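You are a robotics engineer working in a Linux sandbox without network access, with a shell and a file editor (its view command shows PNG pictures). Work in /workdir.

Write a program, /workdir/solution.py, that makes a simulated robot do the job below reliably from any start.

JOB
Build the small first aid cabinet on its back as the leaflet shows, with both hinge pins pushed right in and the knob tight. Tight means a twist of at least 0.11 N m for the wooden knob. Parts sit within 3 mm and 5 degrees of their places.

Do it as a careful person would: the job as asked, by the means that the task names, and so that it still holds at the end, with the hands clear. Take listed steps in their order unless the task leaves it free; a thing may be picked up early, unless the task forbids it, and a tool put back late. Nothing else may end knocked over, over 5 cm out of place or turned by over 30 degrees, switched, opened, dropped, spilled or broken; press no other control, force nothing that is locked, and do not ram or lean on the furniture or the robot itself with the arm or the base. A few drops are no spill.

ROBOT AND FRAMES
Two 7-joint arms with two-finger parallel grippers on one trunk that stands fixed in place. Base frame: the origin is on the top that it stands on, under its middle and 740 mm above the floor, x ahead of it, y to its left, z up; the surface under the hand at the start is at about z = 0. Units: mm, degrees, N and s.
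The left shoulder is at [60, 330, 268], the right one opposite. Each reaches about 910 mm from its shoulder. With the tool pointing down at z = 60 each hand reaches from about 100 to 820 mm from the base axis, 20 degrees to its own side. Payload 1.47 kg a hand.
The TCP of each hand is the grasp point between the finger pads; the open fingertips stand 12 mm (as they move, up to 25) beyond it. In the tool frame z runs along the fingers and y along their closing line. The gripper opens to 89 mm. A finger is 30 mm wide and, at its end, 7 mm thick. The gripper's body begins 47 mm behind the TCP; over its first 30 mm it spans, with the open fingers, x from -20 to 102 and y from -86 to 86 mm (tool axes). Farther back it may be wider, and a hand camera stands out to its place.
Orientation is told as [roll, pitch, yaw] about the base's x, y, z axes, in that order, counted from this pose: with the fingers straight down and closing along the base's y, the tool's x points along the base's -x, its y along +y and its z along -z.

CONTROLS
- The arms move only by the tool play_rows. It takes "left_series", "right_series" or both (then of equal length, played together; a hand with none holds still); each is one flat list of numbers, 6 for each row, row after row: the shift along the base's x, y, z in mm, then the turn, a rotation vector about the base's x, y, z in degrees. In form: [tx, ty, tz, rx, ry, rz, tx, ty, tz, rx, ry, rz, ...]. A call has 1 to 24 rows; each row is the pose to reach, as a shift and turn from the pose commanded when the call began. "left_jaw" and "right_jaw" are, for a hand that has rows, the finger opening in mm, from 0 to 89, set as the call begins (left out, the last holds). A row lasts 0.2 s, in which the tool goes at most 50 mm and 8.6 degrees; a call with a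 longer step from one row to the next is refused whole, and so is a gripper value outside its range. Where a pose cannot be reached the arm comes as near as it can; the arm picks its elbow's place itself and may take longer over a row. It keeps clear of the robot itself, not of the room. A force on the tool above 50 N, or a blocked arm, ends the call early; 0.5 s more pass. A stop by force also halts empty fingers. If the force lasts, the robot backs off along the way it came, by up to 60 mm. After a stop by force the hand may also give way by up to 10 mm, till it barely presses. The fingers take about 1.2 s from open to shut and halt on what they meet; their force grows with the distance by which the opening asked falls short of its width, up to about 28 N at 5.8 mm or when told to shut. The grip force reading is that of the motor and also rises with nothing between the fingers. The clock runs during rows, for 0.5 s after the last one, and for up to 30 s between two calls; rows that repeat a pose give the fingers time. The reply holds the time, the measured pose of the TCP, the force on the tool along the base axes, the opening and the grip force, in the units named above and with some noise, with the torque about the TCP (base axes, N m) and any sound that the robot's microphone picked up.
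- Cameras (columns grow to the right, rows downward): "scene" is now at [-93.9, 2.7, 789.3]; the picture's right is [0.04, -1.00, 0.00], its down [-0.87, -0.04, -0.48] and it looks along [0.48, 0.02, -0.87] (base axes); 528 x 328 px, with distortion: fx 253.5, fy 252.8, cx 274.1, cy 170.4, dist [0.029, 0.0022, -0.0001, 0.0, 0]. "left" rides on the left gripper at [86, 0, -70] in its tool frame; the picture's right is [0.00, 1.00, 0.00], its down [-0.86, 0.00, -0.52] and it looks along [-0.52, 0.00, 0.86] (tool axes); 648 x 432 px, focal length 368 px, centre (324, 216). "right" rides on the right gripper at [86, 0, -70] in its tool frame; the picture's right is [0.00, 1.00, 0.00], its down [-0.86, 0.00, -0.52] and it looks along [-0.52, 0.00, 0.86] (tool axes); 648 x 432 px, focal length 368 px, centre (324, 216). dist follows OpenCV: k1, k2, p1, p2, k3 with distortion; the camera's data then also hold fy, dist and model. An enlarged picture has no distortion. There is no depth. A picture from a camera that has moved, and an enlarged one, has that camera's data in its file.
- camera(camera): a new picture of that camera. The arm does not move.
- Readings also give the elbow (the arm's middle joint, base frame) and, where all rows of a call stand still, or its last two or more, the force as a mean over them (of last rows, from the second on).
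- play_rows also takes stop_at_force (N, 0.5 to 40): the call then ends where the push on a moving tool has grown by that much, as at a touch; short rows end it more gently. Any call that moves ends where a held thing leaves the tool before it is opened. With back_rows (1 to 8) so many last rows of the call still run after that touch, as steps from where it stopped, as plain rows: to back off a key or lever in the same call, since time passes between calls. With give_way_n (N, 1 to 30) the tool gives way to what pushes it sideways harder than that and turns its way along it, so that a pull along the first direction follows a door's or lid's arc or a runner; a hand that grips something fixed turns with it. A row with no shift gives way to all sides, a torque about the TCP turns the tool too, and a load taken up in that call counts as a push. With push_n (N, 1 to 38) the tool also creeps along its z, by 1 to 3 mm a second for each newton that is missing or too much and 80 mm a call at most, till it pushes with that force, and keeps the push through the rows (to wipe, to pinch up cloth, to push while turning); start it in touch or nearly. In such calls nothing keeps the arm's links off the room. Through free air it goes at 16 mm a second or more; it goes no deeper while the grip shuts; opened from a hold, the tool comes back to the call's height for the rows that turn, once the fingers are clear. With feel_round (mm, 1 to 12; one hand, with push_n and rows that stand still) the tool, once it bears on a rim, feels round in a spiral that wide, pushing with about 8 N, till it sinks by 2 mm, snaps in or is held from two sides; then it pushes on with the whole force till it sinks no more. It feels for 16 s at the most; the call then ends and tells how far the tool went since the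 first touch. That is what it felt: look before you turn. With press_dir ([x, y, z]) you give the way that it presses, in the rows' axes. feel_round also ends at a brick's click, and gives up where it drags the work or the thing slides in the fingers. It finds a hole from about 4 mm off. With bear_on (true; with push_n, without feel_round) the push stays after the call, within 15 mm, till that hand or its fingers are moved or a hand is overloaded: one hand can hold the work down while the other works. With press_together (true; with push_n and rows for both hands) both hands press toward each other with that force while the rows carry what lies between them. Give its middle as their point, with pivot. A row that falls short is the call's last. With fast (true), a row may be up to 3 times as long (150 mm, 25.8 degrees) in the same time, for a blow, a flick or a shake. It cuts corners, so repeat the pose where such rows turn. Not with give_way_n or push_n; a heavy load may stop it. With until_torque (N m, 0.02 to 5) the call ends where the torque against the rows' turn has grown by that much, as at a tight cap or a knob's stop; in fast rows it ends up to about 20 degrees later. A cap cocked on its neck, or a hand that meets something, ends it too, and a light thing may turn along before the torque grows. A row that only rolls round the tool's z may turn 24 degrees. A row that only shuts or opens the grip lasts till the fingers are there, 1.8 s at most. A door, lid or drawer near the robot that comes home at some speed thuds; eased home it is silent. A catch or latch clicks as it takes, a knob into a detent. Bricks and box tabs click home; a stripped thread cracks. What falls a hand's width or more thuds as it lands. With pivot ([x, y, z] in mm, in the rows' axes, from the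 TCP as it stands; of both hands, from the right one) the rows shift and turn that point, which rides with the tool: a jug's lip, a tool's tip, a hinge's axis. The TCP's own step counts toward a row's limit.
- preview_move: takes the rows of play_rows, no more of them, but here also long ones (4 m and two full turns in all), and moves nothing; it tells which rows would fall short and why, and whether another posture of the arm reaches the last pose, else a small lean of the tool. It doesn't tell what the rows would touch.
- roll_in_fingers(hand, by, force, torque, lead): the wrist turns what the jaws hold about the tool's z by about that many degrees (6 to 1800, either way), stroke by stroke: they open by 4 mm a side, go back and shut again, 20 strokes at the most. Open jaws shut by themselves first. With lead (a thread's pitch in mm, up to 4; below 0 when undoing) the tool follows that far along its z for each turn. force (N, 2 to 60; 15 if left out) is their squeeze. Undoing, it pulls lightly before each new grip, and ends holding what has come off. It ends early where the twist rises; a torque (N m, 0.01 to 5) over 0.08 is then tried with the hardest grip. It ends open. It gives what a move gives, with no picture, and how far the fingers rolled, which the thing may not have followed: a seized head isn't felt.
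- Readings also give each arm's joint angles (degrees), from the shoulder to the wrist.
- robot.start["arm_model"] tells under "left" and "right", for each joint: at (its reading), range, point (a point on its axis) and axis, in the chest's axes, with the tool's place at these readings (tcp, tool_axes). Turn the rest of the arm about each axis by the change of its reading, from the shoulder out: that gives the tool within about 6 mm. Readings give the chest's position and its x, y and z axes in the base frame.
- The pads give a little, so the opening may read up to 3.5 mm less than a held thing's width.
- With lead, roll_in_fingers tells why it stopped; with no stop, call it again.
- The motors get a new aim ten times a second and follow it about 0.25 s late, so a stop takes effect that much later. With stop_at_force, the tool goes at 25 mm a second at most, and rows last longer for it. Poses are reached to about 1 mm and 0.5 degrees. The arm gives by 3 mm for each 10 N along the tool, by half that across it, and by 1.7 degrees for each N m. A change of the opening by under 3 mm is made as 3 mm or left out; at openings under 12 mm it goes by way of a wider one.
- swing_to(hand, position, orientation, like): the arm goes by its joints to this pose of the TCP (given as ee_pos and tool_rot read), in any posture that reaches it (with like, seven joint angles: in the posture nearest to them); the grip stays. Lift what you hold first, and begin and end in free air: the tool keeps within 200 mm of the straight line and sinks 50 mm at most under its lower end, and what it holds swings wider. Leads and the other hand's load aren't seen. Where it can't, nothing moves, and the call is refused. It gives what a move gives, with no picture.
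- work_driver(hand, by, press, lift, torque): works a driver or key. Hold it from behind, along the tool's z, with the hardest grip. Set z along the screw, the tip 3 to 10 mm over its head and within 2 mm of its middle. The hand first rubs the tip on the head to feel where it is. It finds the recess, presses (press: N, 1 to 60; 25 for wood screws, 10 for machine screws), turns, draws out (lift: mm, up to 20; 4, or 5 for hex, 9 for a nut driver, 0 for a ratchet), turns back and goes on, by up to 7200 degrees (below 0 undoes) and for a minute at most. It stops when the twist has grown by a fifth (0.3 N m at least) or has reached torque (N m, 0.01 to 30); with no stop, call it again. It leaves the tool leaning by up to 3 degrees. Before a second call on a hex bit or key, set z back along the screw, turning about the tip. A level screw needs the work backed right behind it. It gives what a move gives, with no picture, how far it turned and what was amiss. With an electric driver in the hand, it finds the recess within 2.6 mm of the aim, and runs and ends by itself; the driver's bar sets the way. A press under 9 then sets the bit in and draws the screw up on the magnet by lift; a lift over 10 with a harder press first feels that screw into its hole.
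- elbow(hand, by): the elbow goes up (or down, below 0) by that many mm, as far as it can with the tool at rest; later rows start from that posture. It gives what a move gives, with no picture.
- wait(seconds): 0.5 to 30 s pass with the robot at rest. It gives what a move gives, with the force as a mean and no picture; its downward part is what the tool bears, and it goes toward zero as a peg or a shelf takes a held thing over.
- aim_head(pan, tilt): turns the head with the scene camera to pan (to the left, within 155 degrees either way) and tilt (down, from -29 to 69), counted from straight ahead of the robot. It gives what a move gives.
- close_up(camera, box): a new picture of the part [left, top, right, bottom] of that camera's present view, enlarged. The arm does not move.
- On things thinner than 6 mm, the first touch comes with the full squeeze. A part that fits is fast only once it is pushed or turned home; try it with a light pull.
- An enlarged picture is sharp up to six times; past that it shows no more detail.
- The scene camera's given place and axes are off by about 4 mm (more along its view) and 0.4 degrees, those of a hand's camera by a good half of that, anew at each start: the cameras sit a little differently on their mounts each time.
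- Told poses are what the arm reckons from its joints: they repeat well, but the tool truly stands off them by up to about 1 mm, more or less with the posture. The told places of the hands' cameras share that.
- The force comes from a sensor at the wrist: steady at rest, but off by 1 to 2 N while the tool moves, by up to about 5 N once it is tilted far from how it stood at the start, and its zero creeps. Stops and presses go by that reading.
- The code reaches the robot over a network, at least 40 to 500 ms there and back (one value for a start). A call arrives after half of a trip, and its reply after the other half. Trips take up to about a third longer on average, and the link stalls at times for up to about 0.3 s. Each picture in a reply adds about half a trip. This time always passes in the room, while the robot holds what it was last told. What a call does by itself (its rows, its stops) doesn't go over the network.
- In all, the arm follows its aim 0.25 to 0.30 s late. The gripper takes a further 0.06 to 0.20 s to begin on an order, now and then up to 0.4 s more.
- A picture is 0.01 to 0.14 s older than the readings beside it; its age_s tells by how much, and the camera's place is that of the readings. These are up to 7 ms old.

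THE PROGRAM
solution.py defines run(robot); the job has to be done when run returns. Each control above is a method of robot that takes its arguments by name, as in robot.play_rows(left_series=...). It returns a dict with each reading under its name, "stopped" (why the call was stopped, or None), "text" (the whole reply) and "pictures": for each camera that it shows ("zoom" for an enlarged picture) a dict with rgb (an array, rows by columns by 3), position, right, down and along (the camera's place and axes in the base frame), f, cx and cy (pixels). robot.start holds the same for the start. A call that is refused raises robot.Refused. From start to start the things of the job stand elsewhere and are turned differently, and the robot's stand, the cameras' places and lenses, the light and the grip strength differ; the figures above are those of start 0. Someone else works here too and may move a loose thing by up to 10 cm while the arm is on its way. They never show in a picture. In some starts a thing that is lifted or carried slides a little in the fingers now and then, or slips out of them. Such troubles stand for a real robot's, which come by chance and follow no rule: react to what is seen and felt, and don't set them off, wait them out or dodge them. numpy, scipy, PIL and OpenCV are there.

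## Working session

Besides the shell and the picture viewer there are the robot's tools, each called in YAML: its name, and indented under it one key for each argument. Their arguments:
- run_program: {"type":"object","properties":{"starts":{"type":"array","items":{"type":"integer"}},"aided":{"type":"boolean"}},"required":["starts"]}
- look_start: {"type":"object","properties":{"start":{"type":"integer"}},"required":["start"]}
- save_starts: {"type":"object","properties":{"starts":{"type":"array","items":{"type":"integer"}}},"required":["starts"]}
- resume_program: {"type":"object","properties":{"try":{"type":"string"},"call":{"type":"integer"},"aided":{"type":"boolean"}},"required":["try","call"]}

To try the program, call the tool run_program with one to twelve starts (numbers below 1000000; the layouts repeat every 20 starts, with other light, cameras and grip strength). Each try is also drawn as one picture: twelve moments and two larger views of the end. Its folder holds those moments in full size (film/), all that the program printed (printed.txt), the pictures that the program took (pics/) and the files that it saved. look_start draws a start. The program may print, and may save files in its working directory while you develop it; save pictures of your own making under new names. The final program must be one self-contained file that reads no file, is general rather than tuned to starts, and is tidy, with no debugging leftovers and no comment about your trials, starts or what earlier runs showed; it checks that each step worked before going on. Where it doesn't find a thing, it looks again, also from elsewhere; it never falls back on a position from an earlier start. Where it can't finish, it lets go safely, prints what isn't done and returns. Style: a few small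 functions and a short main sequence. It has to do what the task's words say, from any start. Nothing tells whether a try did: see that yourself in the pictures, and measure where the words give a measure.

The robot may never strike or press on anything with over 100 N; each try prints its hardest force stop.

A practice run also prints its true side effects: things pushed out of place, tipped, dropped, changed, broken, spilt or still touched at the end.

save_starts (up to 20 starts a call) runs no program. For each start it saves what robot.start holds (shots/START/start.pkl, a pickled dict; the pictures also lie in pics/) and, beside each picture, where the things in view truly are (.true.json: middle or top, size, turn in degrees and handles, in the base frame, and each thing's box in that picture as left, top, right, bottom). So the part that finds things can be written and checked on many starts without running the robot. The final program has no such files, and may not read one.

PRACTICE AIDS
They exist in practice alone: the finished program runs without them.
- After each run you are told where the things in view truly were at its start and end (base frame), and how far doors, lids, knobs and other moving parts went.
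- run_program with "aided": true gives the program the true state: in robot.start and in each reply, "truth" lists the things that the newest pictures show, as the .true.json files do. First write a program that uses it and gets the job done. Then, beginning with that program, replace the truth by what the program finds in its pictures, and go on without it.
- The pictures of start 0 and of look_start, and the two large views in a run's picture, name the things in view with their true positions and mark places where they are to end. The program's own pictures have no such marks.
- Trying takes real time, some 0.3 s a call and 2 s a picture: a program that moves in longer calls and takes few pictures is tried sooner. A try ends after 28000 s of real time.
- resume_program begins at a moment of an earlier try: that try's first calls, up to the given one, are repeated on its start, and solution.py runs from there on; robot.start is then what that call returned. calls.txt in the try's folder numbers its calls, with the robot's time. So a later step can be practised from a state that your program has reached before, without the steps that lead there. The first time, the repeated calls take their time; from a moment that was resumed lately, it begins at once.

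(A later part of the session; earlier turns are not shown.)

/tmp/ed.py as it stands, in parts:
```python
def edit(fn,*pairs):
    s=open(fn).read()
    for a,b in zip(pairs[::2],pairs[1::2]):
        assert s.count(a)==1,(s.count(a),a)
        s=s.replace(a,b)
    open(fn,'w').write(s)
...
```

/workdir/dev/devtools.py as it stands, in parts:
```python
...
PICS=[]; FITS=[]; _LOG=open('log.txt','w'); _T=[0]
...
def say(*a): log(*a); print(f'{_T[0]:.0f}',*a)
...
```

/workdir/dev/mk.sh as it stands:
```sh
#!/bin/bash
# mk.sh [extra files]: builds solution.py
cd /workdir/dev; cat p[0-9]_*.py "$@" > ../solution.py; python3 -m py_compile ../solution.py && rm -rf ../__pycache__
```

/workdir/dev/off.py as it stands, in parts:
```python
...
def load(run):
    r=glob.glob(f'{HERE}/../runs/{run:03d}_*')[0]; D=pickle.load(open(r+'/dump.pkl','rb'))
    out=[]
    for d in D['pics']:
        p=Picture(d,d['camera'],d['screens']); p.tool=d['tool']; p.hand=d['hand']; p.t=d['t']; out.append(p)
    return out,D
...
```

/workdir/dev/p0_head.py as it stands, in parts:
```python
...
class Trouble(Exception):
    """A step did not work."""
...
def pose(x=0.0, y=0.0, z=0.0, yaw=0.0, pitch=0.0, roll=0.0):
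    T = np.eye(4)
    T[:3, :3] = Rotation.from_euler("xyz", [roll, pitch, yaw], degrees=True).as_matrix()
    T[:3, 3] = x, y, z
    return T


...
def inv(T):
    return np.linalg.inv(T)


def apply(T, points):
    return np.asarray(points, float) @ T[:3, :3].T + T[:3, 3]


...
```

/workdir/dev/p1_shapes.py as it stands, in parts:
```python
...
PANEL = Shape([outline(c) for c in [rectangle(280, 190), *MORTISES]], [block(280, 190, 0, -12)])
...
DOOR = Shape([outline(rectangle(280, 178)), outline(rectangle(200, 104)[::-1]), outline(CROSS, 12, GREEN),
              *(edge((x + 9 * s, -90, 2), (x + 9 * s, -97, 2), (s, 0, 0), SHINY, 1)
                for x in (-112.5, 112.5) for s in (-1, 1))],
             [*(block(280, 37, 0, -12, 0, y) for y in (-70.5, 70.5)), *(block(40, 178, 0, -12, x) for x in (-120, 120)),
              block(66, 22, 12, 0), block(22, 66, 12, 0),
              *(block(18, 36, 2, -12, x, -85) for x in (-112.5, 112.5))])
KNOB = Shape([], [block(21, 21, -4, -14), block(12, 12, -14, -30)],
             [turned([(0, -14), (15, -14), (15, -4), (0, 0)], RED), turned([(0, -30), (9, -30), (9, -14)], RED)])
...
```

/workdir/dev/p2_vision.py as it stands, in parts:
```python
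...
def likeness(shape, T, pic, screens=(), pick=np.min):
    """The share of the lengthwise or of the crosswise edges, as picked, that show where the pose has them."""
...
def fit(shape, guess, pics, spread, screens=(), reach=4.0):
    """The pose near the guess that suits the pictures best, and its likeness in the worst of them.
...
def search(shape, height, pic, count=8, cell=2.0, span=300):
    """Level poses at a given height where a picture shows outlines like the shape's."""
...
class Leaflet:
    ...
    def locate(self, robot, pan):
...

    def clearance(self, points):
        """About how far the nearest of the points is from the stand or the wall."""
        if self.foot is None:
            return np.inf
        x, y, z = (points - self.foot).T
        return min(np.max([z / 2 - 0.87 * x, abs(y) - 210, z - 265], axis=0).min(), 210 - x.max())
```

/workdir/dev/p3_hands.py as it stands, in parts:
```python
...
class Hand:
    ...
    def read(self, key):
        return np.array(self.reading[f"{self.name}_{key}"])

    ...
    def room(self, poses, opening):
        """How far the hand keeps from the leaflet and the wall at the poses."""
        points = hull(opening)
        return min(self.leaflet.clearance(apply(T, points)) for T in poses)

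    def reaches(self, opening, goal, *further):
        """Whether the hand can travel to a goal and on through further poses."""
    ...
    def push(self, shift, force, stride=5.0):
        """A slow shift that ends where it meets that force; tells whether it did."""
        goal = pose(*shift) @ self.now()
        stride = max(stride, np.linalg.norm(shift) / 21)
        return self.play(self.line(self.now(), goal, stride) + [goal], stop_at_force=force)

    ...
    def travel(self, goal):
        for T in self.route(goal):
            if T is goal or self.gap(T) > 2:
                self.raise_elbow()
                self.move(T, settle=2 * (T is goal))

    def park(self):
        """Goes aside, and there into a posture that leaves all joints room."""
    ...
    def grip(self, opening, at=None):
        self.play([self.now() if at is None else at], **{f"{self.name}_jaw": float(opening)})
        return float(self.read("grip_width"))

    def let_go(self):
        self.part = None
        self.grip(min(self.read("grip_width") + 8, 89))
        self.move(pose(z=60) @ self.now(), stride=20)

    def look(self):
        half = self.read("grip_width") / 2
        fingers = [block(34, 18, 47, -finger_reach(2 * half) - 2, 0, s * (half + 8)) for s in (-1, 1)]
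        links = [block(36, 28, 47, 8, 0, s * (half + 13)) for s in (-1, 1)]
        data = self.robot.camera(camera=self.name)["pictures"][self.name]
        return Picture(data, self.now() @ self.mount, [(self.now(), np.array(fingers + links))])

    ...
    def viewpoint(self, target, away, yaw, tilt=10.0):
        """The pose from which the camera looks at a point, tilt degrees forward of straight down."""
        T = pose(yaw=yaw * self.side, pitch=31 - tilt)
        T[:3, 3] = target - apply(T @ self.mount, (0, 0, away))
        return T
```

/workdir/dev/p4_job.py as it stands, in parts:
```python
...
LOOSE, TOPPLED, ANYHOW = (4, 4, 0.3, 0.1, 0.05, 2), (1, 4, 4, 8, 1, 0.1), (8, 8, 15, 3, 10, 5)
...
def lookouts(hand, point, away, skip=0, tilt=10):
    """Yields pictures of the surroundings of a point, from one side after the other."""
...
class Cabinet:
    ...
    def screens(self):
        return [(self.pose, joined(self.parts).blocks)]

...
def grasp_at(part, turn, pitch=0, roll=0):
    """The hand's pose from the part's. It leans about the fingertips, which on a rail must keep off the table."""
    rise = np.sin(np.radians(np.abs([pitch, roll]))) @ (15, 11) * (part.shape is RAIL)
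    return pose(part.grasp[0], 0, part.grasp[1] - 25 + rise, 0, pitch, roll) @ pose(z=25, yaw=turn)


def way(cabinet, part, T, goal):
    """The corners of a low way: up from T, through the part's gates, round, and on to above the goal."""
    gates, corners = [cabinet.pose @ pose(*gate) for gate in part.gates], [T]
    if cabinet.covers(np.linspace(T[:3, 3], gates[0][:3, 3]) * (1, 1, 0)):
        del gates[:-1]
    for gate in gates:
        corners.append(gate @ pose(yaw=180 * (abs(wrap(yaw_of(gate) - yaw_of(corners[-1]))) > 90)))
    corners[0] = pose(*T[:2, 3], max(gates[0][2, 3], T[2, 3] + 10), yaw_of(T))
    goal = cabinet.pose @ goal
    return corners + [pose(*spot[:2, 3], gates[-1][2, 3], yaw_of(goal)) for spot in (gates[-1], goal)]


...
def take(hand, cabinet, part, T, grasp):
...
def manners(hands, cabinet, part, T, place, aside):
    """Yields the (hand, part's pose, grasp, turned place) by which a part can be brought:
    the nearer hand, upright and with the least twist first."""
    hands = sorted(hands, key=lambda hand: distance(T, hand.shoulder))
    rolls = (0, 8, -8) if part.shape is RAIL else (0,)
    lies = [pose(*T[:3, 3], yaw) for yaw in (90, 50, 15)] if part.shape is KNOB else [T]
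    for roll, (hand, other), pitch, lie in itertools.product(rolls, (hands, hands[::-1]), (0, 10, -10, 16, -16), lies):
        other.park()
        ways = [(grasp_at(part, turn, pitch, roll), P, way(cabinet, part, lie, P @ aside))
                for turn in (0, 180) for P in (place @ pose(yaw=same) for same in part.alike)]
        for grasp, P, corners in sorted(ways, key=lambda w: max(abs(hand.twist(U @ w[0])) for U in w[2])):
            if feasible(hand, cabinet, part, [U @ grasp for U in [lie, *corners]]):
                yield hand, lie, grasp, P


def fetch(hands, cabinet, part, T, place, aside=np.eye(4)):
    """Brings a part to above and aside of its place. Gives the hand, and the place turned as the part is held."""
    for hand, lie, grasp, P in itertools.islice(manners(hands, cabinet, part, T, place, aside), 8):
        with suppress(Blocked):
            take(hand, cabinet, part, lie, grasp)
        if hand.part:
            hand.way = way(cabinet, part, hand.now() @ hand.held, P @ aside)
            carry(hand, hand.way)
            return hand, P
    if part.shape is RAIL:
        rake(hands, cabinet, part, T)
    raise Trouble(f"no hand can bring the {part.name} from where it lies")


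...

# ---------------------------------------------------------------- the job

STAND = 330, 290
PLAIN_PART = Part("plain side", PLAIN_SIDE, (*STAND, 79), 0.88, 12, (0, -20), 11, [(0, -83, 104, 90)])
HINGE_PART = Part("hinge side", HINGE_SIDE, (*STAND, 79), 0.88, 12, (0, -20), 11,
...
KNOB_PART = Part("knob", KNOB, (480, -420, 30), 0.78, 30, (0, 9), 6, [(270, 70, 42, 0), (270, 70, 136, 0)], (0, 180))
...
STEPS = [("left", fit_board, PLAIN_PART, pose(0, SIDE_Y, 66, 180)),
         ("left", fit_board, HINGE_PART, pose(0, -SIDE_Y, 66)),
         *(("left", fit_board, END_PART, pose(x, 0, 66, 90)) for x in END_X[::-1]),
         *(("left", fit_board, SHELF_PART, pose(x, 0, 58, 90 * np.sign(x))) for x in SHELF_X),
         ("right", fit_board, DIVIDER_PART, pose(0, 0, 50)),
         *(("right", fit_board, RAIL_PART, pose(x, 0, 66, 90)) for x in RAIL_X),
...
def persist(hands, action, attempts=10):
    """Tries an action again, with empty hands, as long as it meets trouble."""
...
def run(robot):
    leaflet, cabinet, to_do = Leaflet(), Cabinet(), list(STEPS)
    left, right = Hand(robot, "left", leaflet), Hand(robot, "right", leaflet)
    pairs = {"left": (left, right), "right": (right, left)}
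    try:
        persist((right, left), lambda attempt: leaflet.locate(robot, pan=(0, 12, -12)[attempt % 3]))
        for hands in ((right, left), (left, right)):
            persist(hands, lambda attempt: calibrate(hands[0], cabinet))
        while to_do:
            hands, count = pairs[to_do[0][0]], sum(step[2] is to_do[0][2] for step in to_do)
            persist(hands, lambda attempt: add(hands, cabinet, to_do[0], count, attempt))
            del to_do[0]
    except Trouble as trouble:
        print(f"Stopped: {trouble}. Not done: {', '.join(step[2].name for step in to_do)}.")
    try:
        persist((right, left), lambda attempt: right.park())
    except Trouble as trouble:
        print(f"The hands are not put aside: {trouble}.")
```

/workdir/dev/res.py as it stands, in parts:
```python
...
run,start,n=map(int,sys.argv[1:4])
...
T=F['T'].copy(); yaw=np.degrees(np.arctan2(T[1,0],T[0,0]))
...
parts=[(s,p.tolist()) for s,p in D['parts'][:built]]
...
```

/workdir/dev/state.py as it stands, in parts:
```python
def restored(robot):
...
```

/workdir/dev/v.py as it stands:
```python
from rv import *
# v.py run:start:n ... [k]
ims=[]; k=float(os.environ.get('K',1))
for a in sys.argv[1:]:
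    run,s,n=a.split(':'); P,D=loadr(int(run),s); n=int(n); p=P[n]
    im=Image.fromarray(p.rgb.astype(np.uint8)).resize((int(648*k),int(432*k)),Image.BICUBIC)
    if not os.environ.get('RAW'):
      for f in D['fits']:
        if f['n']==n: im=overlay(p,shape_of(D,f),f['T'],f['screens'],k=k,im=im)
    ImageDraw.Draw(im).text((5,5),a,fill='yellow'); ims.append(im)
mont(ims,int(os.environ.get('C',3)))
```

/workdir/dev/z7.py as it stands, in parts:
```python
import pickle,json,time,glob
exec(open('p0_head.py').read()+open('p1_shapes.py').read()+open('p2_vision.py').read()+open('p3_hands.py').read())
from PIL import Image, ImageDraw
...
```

View /workdir/runs/053_start206/film.png

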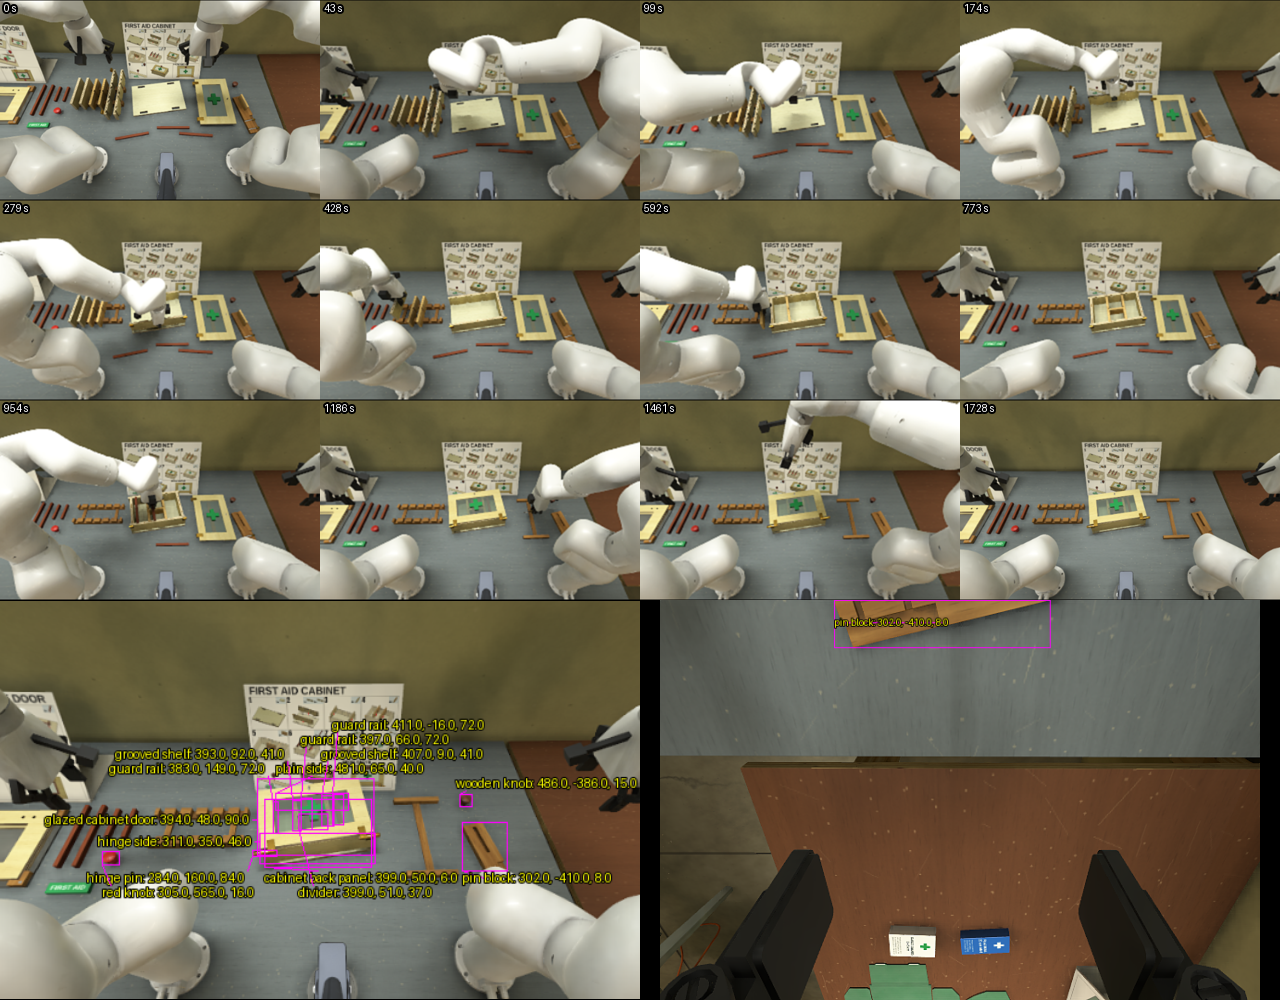

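```bash
cd /workdir/dev; cat > /tmp/st2.py <<'EOF'
import pickle,glob,sys,numpy as np,os,re
np.set_printoptions(precision=1,suppress=True,linewidth=200,sign=' ')
rows=[]
for d in sorted(glob.glob('/workdir/runs/0[45]*_start*')):
    if not os.path.exists(d+'/dump.pkl'): continue
    try: D=pickle.load(open(d+'/dump.pkl','rb'))
    except Exception as e: continue
    if len(D['parts'])<15 or len(D['pics'])<100: continue
    P=D['pics']
    F=[f for f in D['fits'] if f['who']=='refit' and P[f['n']]['part']=='knob']
    if not F: continue
    f=F[-1]; p=P[f['n']]; t={x['name']:x for x in p['truth']}
    if 'glazed cabinet door' not in t or 'wooden knob' not in t: continue
    R=f['T'][:3,:3]; stud=np.array(t['glazed cabinet door']['centre'])+R@(0,77.5,0)
    pred=(f['T']@[0,70.5,0,1])[:3]
    inhand=(p['tool']@p['held'])[:3,3]-t['wooden knob']['centre']
    L=open(d+'/log.txt').read().split('\n')
    pr=[l for l in L if 'PROBE right knob' in l][-1]; n=int(pr.split('True')[1].split()[0]) if 'True' in pr else -1
    off=np.array(pr.split('[')[1].strip(' ]').split(),float)
    ro=[np.array(eval(re.search(r'\[[^\]]*\]',l).group(0))) for l in L if ' ROLL' in l]
    tl={x['name']:x for x in P[-1]['truth']}
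    if 'wooden knob' not in tl: continue
    k=np.array(tl['wooden knob']['centre'])
    pan=((np.array(tl['cabinet back panel']['centre'])-t['cabinet back panel']['centre'])@R)[:2] if 'cabinet back panel' in t and 'cabinet back panel' in tl else np.zeros(2)
    row=np.r_[((pred-stud)@R)[:2],(inhand@R)[:2],((ro[0]-stud)@R)[:2],((k-ro[-1])@R)[:2],((k-stud)@R)[:2],pan]; rows.append(row)
    print(d.split('/')[-1].ljust(13),'pred',row[:2],'inhand',row[2:4],'pecks',n,'hand',row[4:6],'knob-hand',row[6:8],'moved',row[8:10],'panel',row[10:],'yaw',round(np.degrees(np.arctan2(p['tool'][1,0],p['tool'][0,0]))))
r=np.array(rows); print(len(r),r.mean(0),r.std(0))
EOF
python3 /tmp/st2.py
```

```text
040_start16   pred [ 0.2 -0.9] inhand [ 1.4  0.3] pecks 1 hand [-0.5 -0.3] knob-hand [-0.4 -0.7] moved [-1.2 -2.2] panel [ 0.  0.] yaw 174
040_start25   pred [-0.7 -0.7] inhand [ 0.1 -1.1] pecks 1 hand [ 0.   0.7] knob-hand [ 0.1  0.1] moved [-1.5  0.5] panel [ 0.  0.] yaw 180
040_start27   pred [ 0.8 -0.3] inhand [-0.1 -1.4] pecks 1 hand [ 0.9  0.3] knob-hand [-0.1  0.4] moved [ 0.4  0.7] panel [ 0.  0.] yaw -176
040_start28   pred [ 0.2 -0.4] inhand [ 0.4 -0.9] pecks 4 hand [ 0.2  0.6] knob-hand [-1.5 -0.9] moved [-0.4 -0.5] panel [ 0.  0.] yaw -180
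040_start29   pred [-0.2 -1.4] inhand [-0.6 -1. ] pecks 1 hand [ 0.6  0.4] knob-hand [-0.5  0.7] moved [ 0.4 -0.5] panel [ 0.  0.] yaw -178
040_start30   pred [ 0.3 -1.2] inhand [ 0.3 -0.6] pecks 1 hand [ 0.6 -0.2] knob-hand [-0.7  0.1] moved [-1.1 -1.5] panel [ 0.  0.] yaw -180
040_start33   pred [ 0.4 -0.6] inhand [-0.5 -0.2] pecks 1 hand [ 0.5  0.4] knob-hand [-0.3  0.4] moved [-0.6  0. ] panel [ 0.  0.] yaw 173
043_start32   pred [-0.2 -0.5] inhand [ 0.5 -0.3] pecks 1 hand [ 1.6 -0.3] knob-hand [ 0.6 -0.2] moved [ 0.4 -0.4] panel [ 0.  0.] yaw -177
043_start34   pred [ 0.8 -0.4] inhand [-0.1 -0.3] pecks 1 hand [ 0.8 -0.3] knob-hand [-0.1  0.7] moved [ 1.   1.5] panel [ 0.  0.] yaw -179
043_start35   pred [ 0.5 -0.7] inhand [ 1.  -0.6] pecks 1 hand [ 0.6  0.4] knob-hand [ 0.5 -0. ] moved [ 1.7 -0.3] panel [ 0.  0.] yaw 177
043_start36   pred [ 0.3  0.2] inhand [-0.2  0.5] pecks 1 hand [-0.3  1.3] knob-hand [-0.7  0.7] moved [-0.6  0.7] panel [ 0.  0.] yaw 175
043_start37   pred [-0.3  0.1] inhand [-0.9 -1.5] pecks 4 hand [-0.1  0.4] knob-hand [-0.7  0.7] moved [-0.5  0.5] panel [ 0.  0.] yaw 177
043_start38   pred [ 0.3 -0.3] inhand [-0.  -0.7] pecks 1 hand [ 1.   1.6] knob-hand [-0.4  1. ] moved [ 0.9  1.7] panel [ 0.  0.] yaw 176
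043_start39   pred [ 0.5 -0.5] inhand [-0.2  0.7] pecks 10 hand [ 2.3  0.7] knob-hand [ 0.9  0.3] moved [ 1.2  1.5] panel [ 0.  0.] yaw -180
043_start40   pred [ 0.1 -0.4] inhand [ 0.6  0.5] pecks 1 hand [ 0.2  0.6] knob-hand [ 1.4 -1.7] moved [ 0.6 -1.5] panel [-0.  1.] yaw 179
043_start41   pred [ 0.2 -0.9] inhand [ 0.5 -0.1] pecks 1 hand [ 0.5 -0.4] knob-hand [-0.1  0.2] moved [-0.4  0.5] panel [ 0.  0.] yaw -179
043_start42   pred [-0.8 -1.5] inhand [-0.6 -0.1] pecks 2 hand [-1.6 -0.8] knob-hand [ 0.2 -0.1] moved [-0.7 -1.2] panel [ 0.  0.] yaw 174
045_start110  pred [-0.2  0.3] inhand [-0.3 -0.7] pecks 4 hand [ 2.6 -0.2] knob-hand [-0.3 -0.5] moved [ 1.8  0.5] panel [ 0.  0.] yaw -180
045_start111  pred [-0.3 -1.1] inhand [-0.6 -2.8] pecks 5 hand [ 0.4 -1.2] knob-hand [-0.1  0.9] moved [ 0.1 -0.3] panel [ 0.  0.] yaw 176
052_start60   pred [-0.1 -0.7] inhand [ 0.1  0.9] pecks 3 hand [ 0.3  0.3] knob-hand [-0.1  0.2] moved [ 0.  -0.5] panel [ 0.  0.] yaw 179
052_start61   pred [ 0.7  1.5] inhand [ 0.6 -0.2] pecks 3 hand [ 1.3  2.7] knob-hand [-1.1 -1.5] moved [-1.   0.6] panel [ 0.  0.] yaw -177
052_start63   pred [-0.1 -1.9] inhand [ 0.2 -0.5] pecks 4 hand [ 1.5 -2.4] knob-hand [ 2.1  0.5] moved [ 2.1 -2.1] panel [ 0.  0.] yaw 176
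052_start67   pred [-0.9 -0.3] inhand [-1.2 -1.3] pecks 4 hand [-0.1 -0.5] knob-hand [ 1.7  0.2] moved [ 1.   0.7] panel [ 0.  0.] yaw -176
052_start70   pred [ 0.5  0. ] inhand [-0.6  0.1] pecks 1 hand [-0.4  1.1] knob-hand [ 1.2  0.2] moved [ 1.5  0.5] panel [ 0.  0.] yaw -180
052_start71   pred [-0.3 -0.5] inhand [-0.3 -0.6] pecks 2 hand [-0.5  1.2] knob-hand [ 1.6  0.4] moved [ 1.6  0.9] panel [ 0.  0.] yaw 175
052_start72   pred [-1.  -0.9] inhand [ 0.4 -0. ] pecks 1 hand [-0.1 -0.7] knob-hand [ 0.   0.4] moved [-0.5  0.7] panel [ 0.  0.] yaw -176
052_start79   pred [-0.2  1.4] inhand [-0.5  0.1] pecks 1 hand [ 0.2  0.5] knob-hand [ 2.3 -1.4] moved [ 2.1  0.5] panel [ 0.  0.] yaw -176
27 [ 0.  -0.5 -0.  -0.4  0.5  0.2  0.2  0.   0.3  0.  -0.   0. ] [ 0.5  0.8  0.6  0.8  0.9  1.   1.   0.7  1.1  1.   0.   0.2]
```

```bash
cd /workdir/dev; cat > /tmp/e.py <<'EOF'
from ed import *
edit('p2_vision.py','''    def clearance(self, points):
        """About how far''','''    def before(self, T):
        """A pose, drawn back towards the robot if that is needed to leave a hand room."""
        return pose(min(self.foot[0] - 55 - T[0, 3], 0)) @ T

    def clearance(self, points):
        """About how far''')
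edit('p4_job.py','''def way(cabinet, part, T, goal):''','''def way(leaflet, cabinet, part, T, goal):''',
'''[cabinet.pose @ pose(*gate) for gate in part.gates], [T]''','''[leaflet.before(cabinet.pose @ pose(*gate)) for gate in part.gates], [T]''',
'''way(cabinet, part, lie, P @ aside))''','''way(hand.leaflet, cabinet, part, lie, P @ aside))''',
'''hand.way = way(cabinet, part,''','''hand.way = way(hand.leaflet, cabinet, part,''',
'''

# ---------------------------------------------------------------- the job
''','''

def door_astray(hand, cabinet):
    """The knob's pose and its shift from its place, by a look straight down past a corner of the back panel."""
    (_, door_place), (_, knob_place) = (next(p for p in cabinet.parts if p[0] is shape) for shape in (DOOR, KNOB))
    for pic in lookouts(hand, apply(cabinet.pose, (160, -105, 0)), 420, tilt=0):
        panel, _ = fit(PANEL, cabinet.pose, [pic], LOOSE, cabinet.screens())
        door, _ = fit(DOOR, cabinet.pose @ door_place, [pic], LOOSE)
        if min(likeness(PANEL, panel, pic, cabinet.screens()), likeness(DOOR, door, pic)) > 0.4:
            knob = door @ inv(door_place) @ knob_place
            return knob, (knob - panel @ knob_place)[:3, 3] * (1, 1, 0)
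    raise Trouble("the door is not to be seen")


def straighten_door(hand, cabinet, part):
    """Turning the knob drags the door about in the play of its hinges; this draws it back by the knob."""
    knob, shift = door_astray(hand, cabinet)
    if np.linalg.norm(shift) > 1.7:
        take(hand, cabinet, part, pose(*knob[:3, 3]), grasp_at(part, 180))
        hand.part = None
        hand.push(-shift, 8)
        hand.let_go()
        raise Trouble("the door sits askew")


# ---------------------------------------------------------------- the job
''',
'''            del to_do[0]
    except Trouble as trouble:
        print(f"Stopped: {trouble}. Not done: {', '.join(step[2].name for step in to_do)}.")''',
'''            del to_do[0]
        persist((right, left), lambda attempt: straighten_door(right, cabinet, KNOB_PART))
    except Trouble as trouble:
        print(f"Stopped: {trouble}. Not done: {', '.join([step[2].name for step in to_do] + ['door check'])}.")''')
EOF
PYTHONPATH=/tmp python3 /tmp/e.py; cat x7.py; cat >> devtools.py <<'EOF'
_da=door_astray
def door_astray(hand,cabinet):
    k,s=_da(hand,cabinet); t={x['name']:np.array(x['centre']) for x in PICS[-1]['truth'] or []}; R=cabinet.pose[:3,:3]
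    tr=[((t[n]-t['cabinet back panel'])@R-w)[:2].round(1) for n,w in (('glazed cabinet door',(0,-7,0)),('wooden knob',(0,70.5,0))) if n in t and 'cabinet back panel' in t]
    f=FITS[-2:]; say('ASTRAY',(s@R)[:2].round(1),'door',(inv(f[0]['T'])@f[1]['T'])[:2,3].round(1),'truth',*tr,'like',[round(float(x['like']),2) for x in f])
    return k,s
EOF
cat > x8.py <<'EOF'

def _run(robot):
    left,right,cab=restored(robot); cab.parts.append((KNOB,STEPS[-1][3])); _T[0]=robot.start['t']
    right.leaflet.locate(robot,0)
    persist((right,left),lambda a: straighten_door(right,cab,KNOB_PART))
    for sh in [(-2,2),(2.5,0),(0,-2.5)]:
        knob,_=door_astray(right,cab)
        take(right,cab,KNOB_PART,pose(*knob[:3,3]),grasp_at(KNOB_PART,180)); right.part=None
        right.push(cab.pose[:3,:2]@sh,8); right.let_go(); say('displaced',sh)
        persist((right,left),lambda a: straighten_door(right,cab,KNOB_PART))
EOF
python3 res.py 52 63 149; ./mk.sh devtools.py state.py x8.py; tail -2 ../runs/052_start63/calls.txt
```

```text
def _run(robot):
    left,right,cabinet=restored(robot); hands=(right,left)
    persist(hands, lambda attempt: right.leaflet.locate(robot, 0))
    persist(hands, lambda attempt: add(hands, cabinet, STEPS[-1], 1, attempt+1), 4)
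    right.park()
15 ['PANEL', 'PLAIN_SIDE', 'HINGE_SIDE', 'END_BOARD', 'END_BOARD', 'SHELF', 'SHELF', 'DIVIDER', 'RAIL', 'RAIL', 'RAIL', 'DOOR', 'PIN', 'PIN', 'KNOB'] 1852.5 None
880 1861.3 s play_rows
881 1863.5 s swing_to
```

```bash
cd /workdir/dev; sed -i 's/ cab.parts.append((KNOB,STEPS\[-1\]\[3\]));//' x8.py; ./mk.sh devtools.py state.py x8.py; head -4 x8.py
```

```text
def _run(robot):
    left,right,cab=restored(robot); _T[0]=robot.start['t']
    right.leaflet.locate(robot,0)
```

resume_program:
  try: "052_start63"
  call: 881
  aided: true

```text
start 63: the program ran to its end; ended at 2240 s after 208 calls; force stops 0; side effects: none; picture: runs/054_start63/film.png
truly, at the start (base frame, mm): cabinet back panel middle [373.0, 38.0, 6.0], turned -94.0 degrees; hinge side middle [284.0, 301.0, 47.0], turned 169.0 degrees; plain side middle [275.0, 251.0, 41.0], turned 169.0 degrees; end board middle [315.0, 468.0, 46.0], turned -101.0 degrees; grooved shelf middle [299.0, 381.0, 42.0], turned -101.0 degrees; end board middle [307.0, 424.0, 46.0], turned -101.0 degrees; grooved shelf middle [291.0, 338.0, 42.0], turned -101.0 degrees; divider middle [361.0, -428.0, 30.0], turned 5.0 degrees; guard rail middle [144.0, 46.0, 6.0], turned 16.0 degrees; guard rail middle [200.0, -75.0, 6.0], turned 0.0 degrees; guard rail middle [239.0, -36.0, 6.0], turned 3.0 degrees; glazed cabinet door middle [367.0, -247.0, 30.0], turned -176.0 degrees; wooden knob middle [505.0, -426.0, 15.0], turned -114.0 degrees; pin block middle [306.0, -433.0, 8.0], turned -85.0 degrees; board stand middle [295.0, 360.0, 15.0], turned -101.0 degrees; leaflet middle [626.0, 76.0, 133.0], turned -91.0 degrees
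truly, at the end (base frame, mm): cabinet back panel middle [373.0, 40.0, 6.0], turned -95.0 degrees; hinge side middle [283.0, 48.0, 46.0], turned -95.0 degrees; plain side middle [456.0, 33.0, 40.0], turned 85.0 degrees; end board middle [364.0, -85.0, 45.0], turned -95.0 degrees; grooved shelf middle [371.0, -2.0, 41.0], turned 85.0 degrees; end board middle [384.0, 166.0, 45.0], turned -95.0 degrees; grooved shelf middle [377.0, 82.0, 41.0], turned -95.0 degrees; divider middle [373.0, 40.0, 37.0], turned 86.0 degrees; guard rail middle [381.0, 140.0, 72.0], turned 85.0 degrees; guard rail middle [374.0, 57.0, 72.0], turned -95.0 degrees; guard rail middle [368.0, -28.0, 72.0], turned -95.0 degrees; glazed cabinet door middle [365.0, 40.0, 90.0], turned -94.0 degrees; hinge pin middle [265.0, -80.0, 84.0], turned -95.0 degrees; wooden knob middle [442.0, 34.0, 105.0], turned 162.0 degrees; red knob middle [305.0, 565.0, 16.0], turned -90.0 degrees; short glazing bead middle [415.0, 560.0, 9.0], turned -90.0 degrees
1871 ASTRAY [ 4.5 -2.6] door [ 4.2 -2.6] truth [ 1.8 -1.9] [ 2.2 -2.1] like [0.99, 0.91]
1891 TROUBLE the door sits askew
1910 ASTRAY [-1.8  0. ] door [-1.4  0. ] truth [-1.5  0.9] [-2.   0.6] like [0.94, 0.93]
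1931 TROUBLE the door sits askew
1952 ASTRAY [-0.7  0.1] door [-0.8  0.1] truth [-0.5  0.9] [-1.   0.7] like [0.92, 0.93]
1955 ASTRAY [-0.9  0. ] door [-0.9 -0. ] truth [-0.5  0.9] [-1.   0.7] like [0.84, 0.91]
1975 displaced (-2, 2)
1994 ASTRAY [-1.8  0.9] door [-1.8  0.9] truth [-1.7  2.8] [-2.2  2.6] like [0.89, 0.9]
2014 TROUBLE the door sits askew
2034 ASTRAY [-0.8  0.6] door [-0.9  0.6] truth [-0.5  0.9] [-1.1  1.7] like [0.92, 0.92]
2037 ASTRAY [-0.6  0.6] door [-0.7  0.6] truth [-0.5  0.9] [-1.1  1.7] like [0.89, 0.92]
2058 displaced (2.5, 0)
2077 ASTRAY [4.5 0.5] door [4.2 0.5] truth [1.5 1.1] [1.9 1.9] like [0.99, 0.91]
2098 TROUBLE the door sits askew
2117 ASTRAY [-2.6 -0.5] door [-2.1 -0.5] truth [-2.4 -0.2] [-3.   0.5] like [0.92, 0.95]
2137 TROUBLE the door sits askew
2157 ASTRAY [-0.9 -0.3] door [-0.6 -0.3] truth [-0.4 -0.1] [-1.   0.7] like [0.86, 0.93]
2160 ASTRAY [-0.8 -0.4] door [-0.5 -0.5] truth [-0.4 -0.1] [-1.   0.7] like [0.77, 0.92]
2181 displaced (0, -2.5)
2201 ASTRAY [-0.8 -1.9] door [-0.6 -2. ] truth [-0.3 -1.1] [-0.9 -1.3] like [0.86, 0.92]
2222 TROUBLE the door sits askew
2240 ASTRAY [ 0.  -1.7] door [ 0.1 -1.7] truth [ 0.7 -1. ] [ 0.1 -1.2] like [0.93, 0.92]
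end 2240.0 22 pics
```

```bash
cd /workdir/dev; W=170 ./lg 54 63 0 1912 "FIT door|PIC"; K=1.2 C=2 python3 v.py 54:63:0 54:63:2
```

```text
 1871.2 PIC 0 right [250.3 -147.4 327.7 -0.1 31.2 -90.1]
 1871.2 FIT door_astray PANEL pic 0 moved [-2.38 2.63 0. -0. -0. 0.1] like 0.99 -> [372.8 42.42 11.92 -0. -0. -94.77]
 1871.2 FIT door_astray DOOR pic 0 moved [1.84 0.04 -0.32 -0.02 0. -0.1] like 0.91 -> [369.86 38.44 89.6 -0.02 0. -94.97]
 1880.5 PIC 1 right [460.3 32. 193.9 0. 0. -179.8]
 1910.2 PIC 2 right [249.8 -147.3 327.7 0.2 31.1 -89.8]
 1910.2 FIT door_astray PANEL pic 2 moved [-0.01 2.69 0. -0. -0. 0.25] like 0.94 -> [372.66 40.05 11.92 -0. -0. -94.63]
 1910.2 FIT door_astray DOOR pic 2 moved [-1.38 2.71 -0.28 -0.03 0. 0.6] like 0.93 -> [372.79 41.42 89.64 -0.03 0. -94.27]
```

View /workdir/pics/a.png

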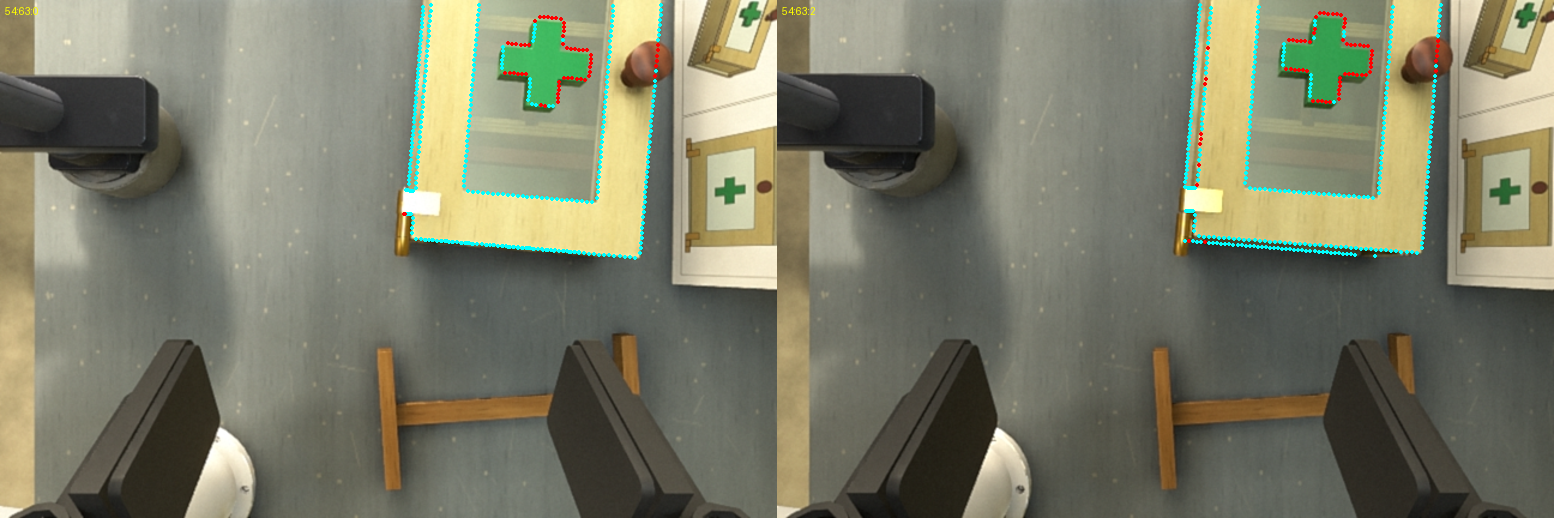

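```bash
cd /workdir/dev; cat > x9.py <<'EOF'

def straighten_door(hand, cabinet, part):
    def views():
        for x,y,away,yaw,tilt in [(190,-110,400,90,0),(230,-110,400,90,0),(270,-110,360,90,-8),(230,-160,400,90,0),(230,-20,380,90,0),(-210,-110,400,180,0),(-210,-110,400,270,0),(0,-140,400,180,10)]:
            v=hand.viewpoint(apply(cabinet.pose,(x,y,0)),away,yaw,0)
            w=hand.viewpoint(apply(cabinet.pose,(x,y,0)),away,yaw,tilt)
            w[:3,3]+=(v@hand.mount-w@hand.mount)[:3,3]
            with suppress(Blocked):
                if hand.reaches(89,w): hand.travel(w); p=hand.look(); PICS[-1]['view']=(x,y,away,yaw,tilt); PICS[-1]['cab']=cabinet.pose.copy()
    hand.grip(89); views(); hand.park()
    take(hand,cabinet,KNOB_PART,pose(*(cabinet.pose@STEPS[-1][3])[:3,3]),grasp_at(KNOB_PART,180)); hand.part=None
    hand.push(cabinet.pose[:3,:2]@(2,-2),8); hand.let_go(); hand.grip(89); views()
EOF
./mk.sh devtools.py x9.py
```

```text
(no output)
```

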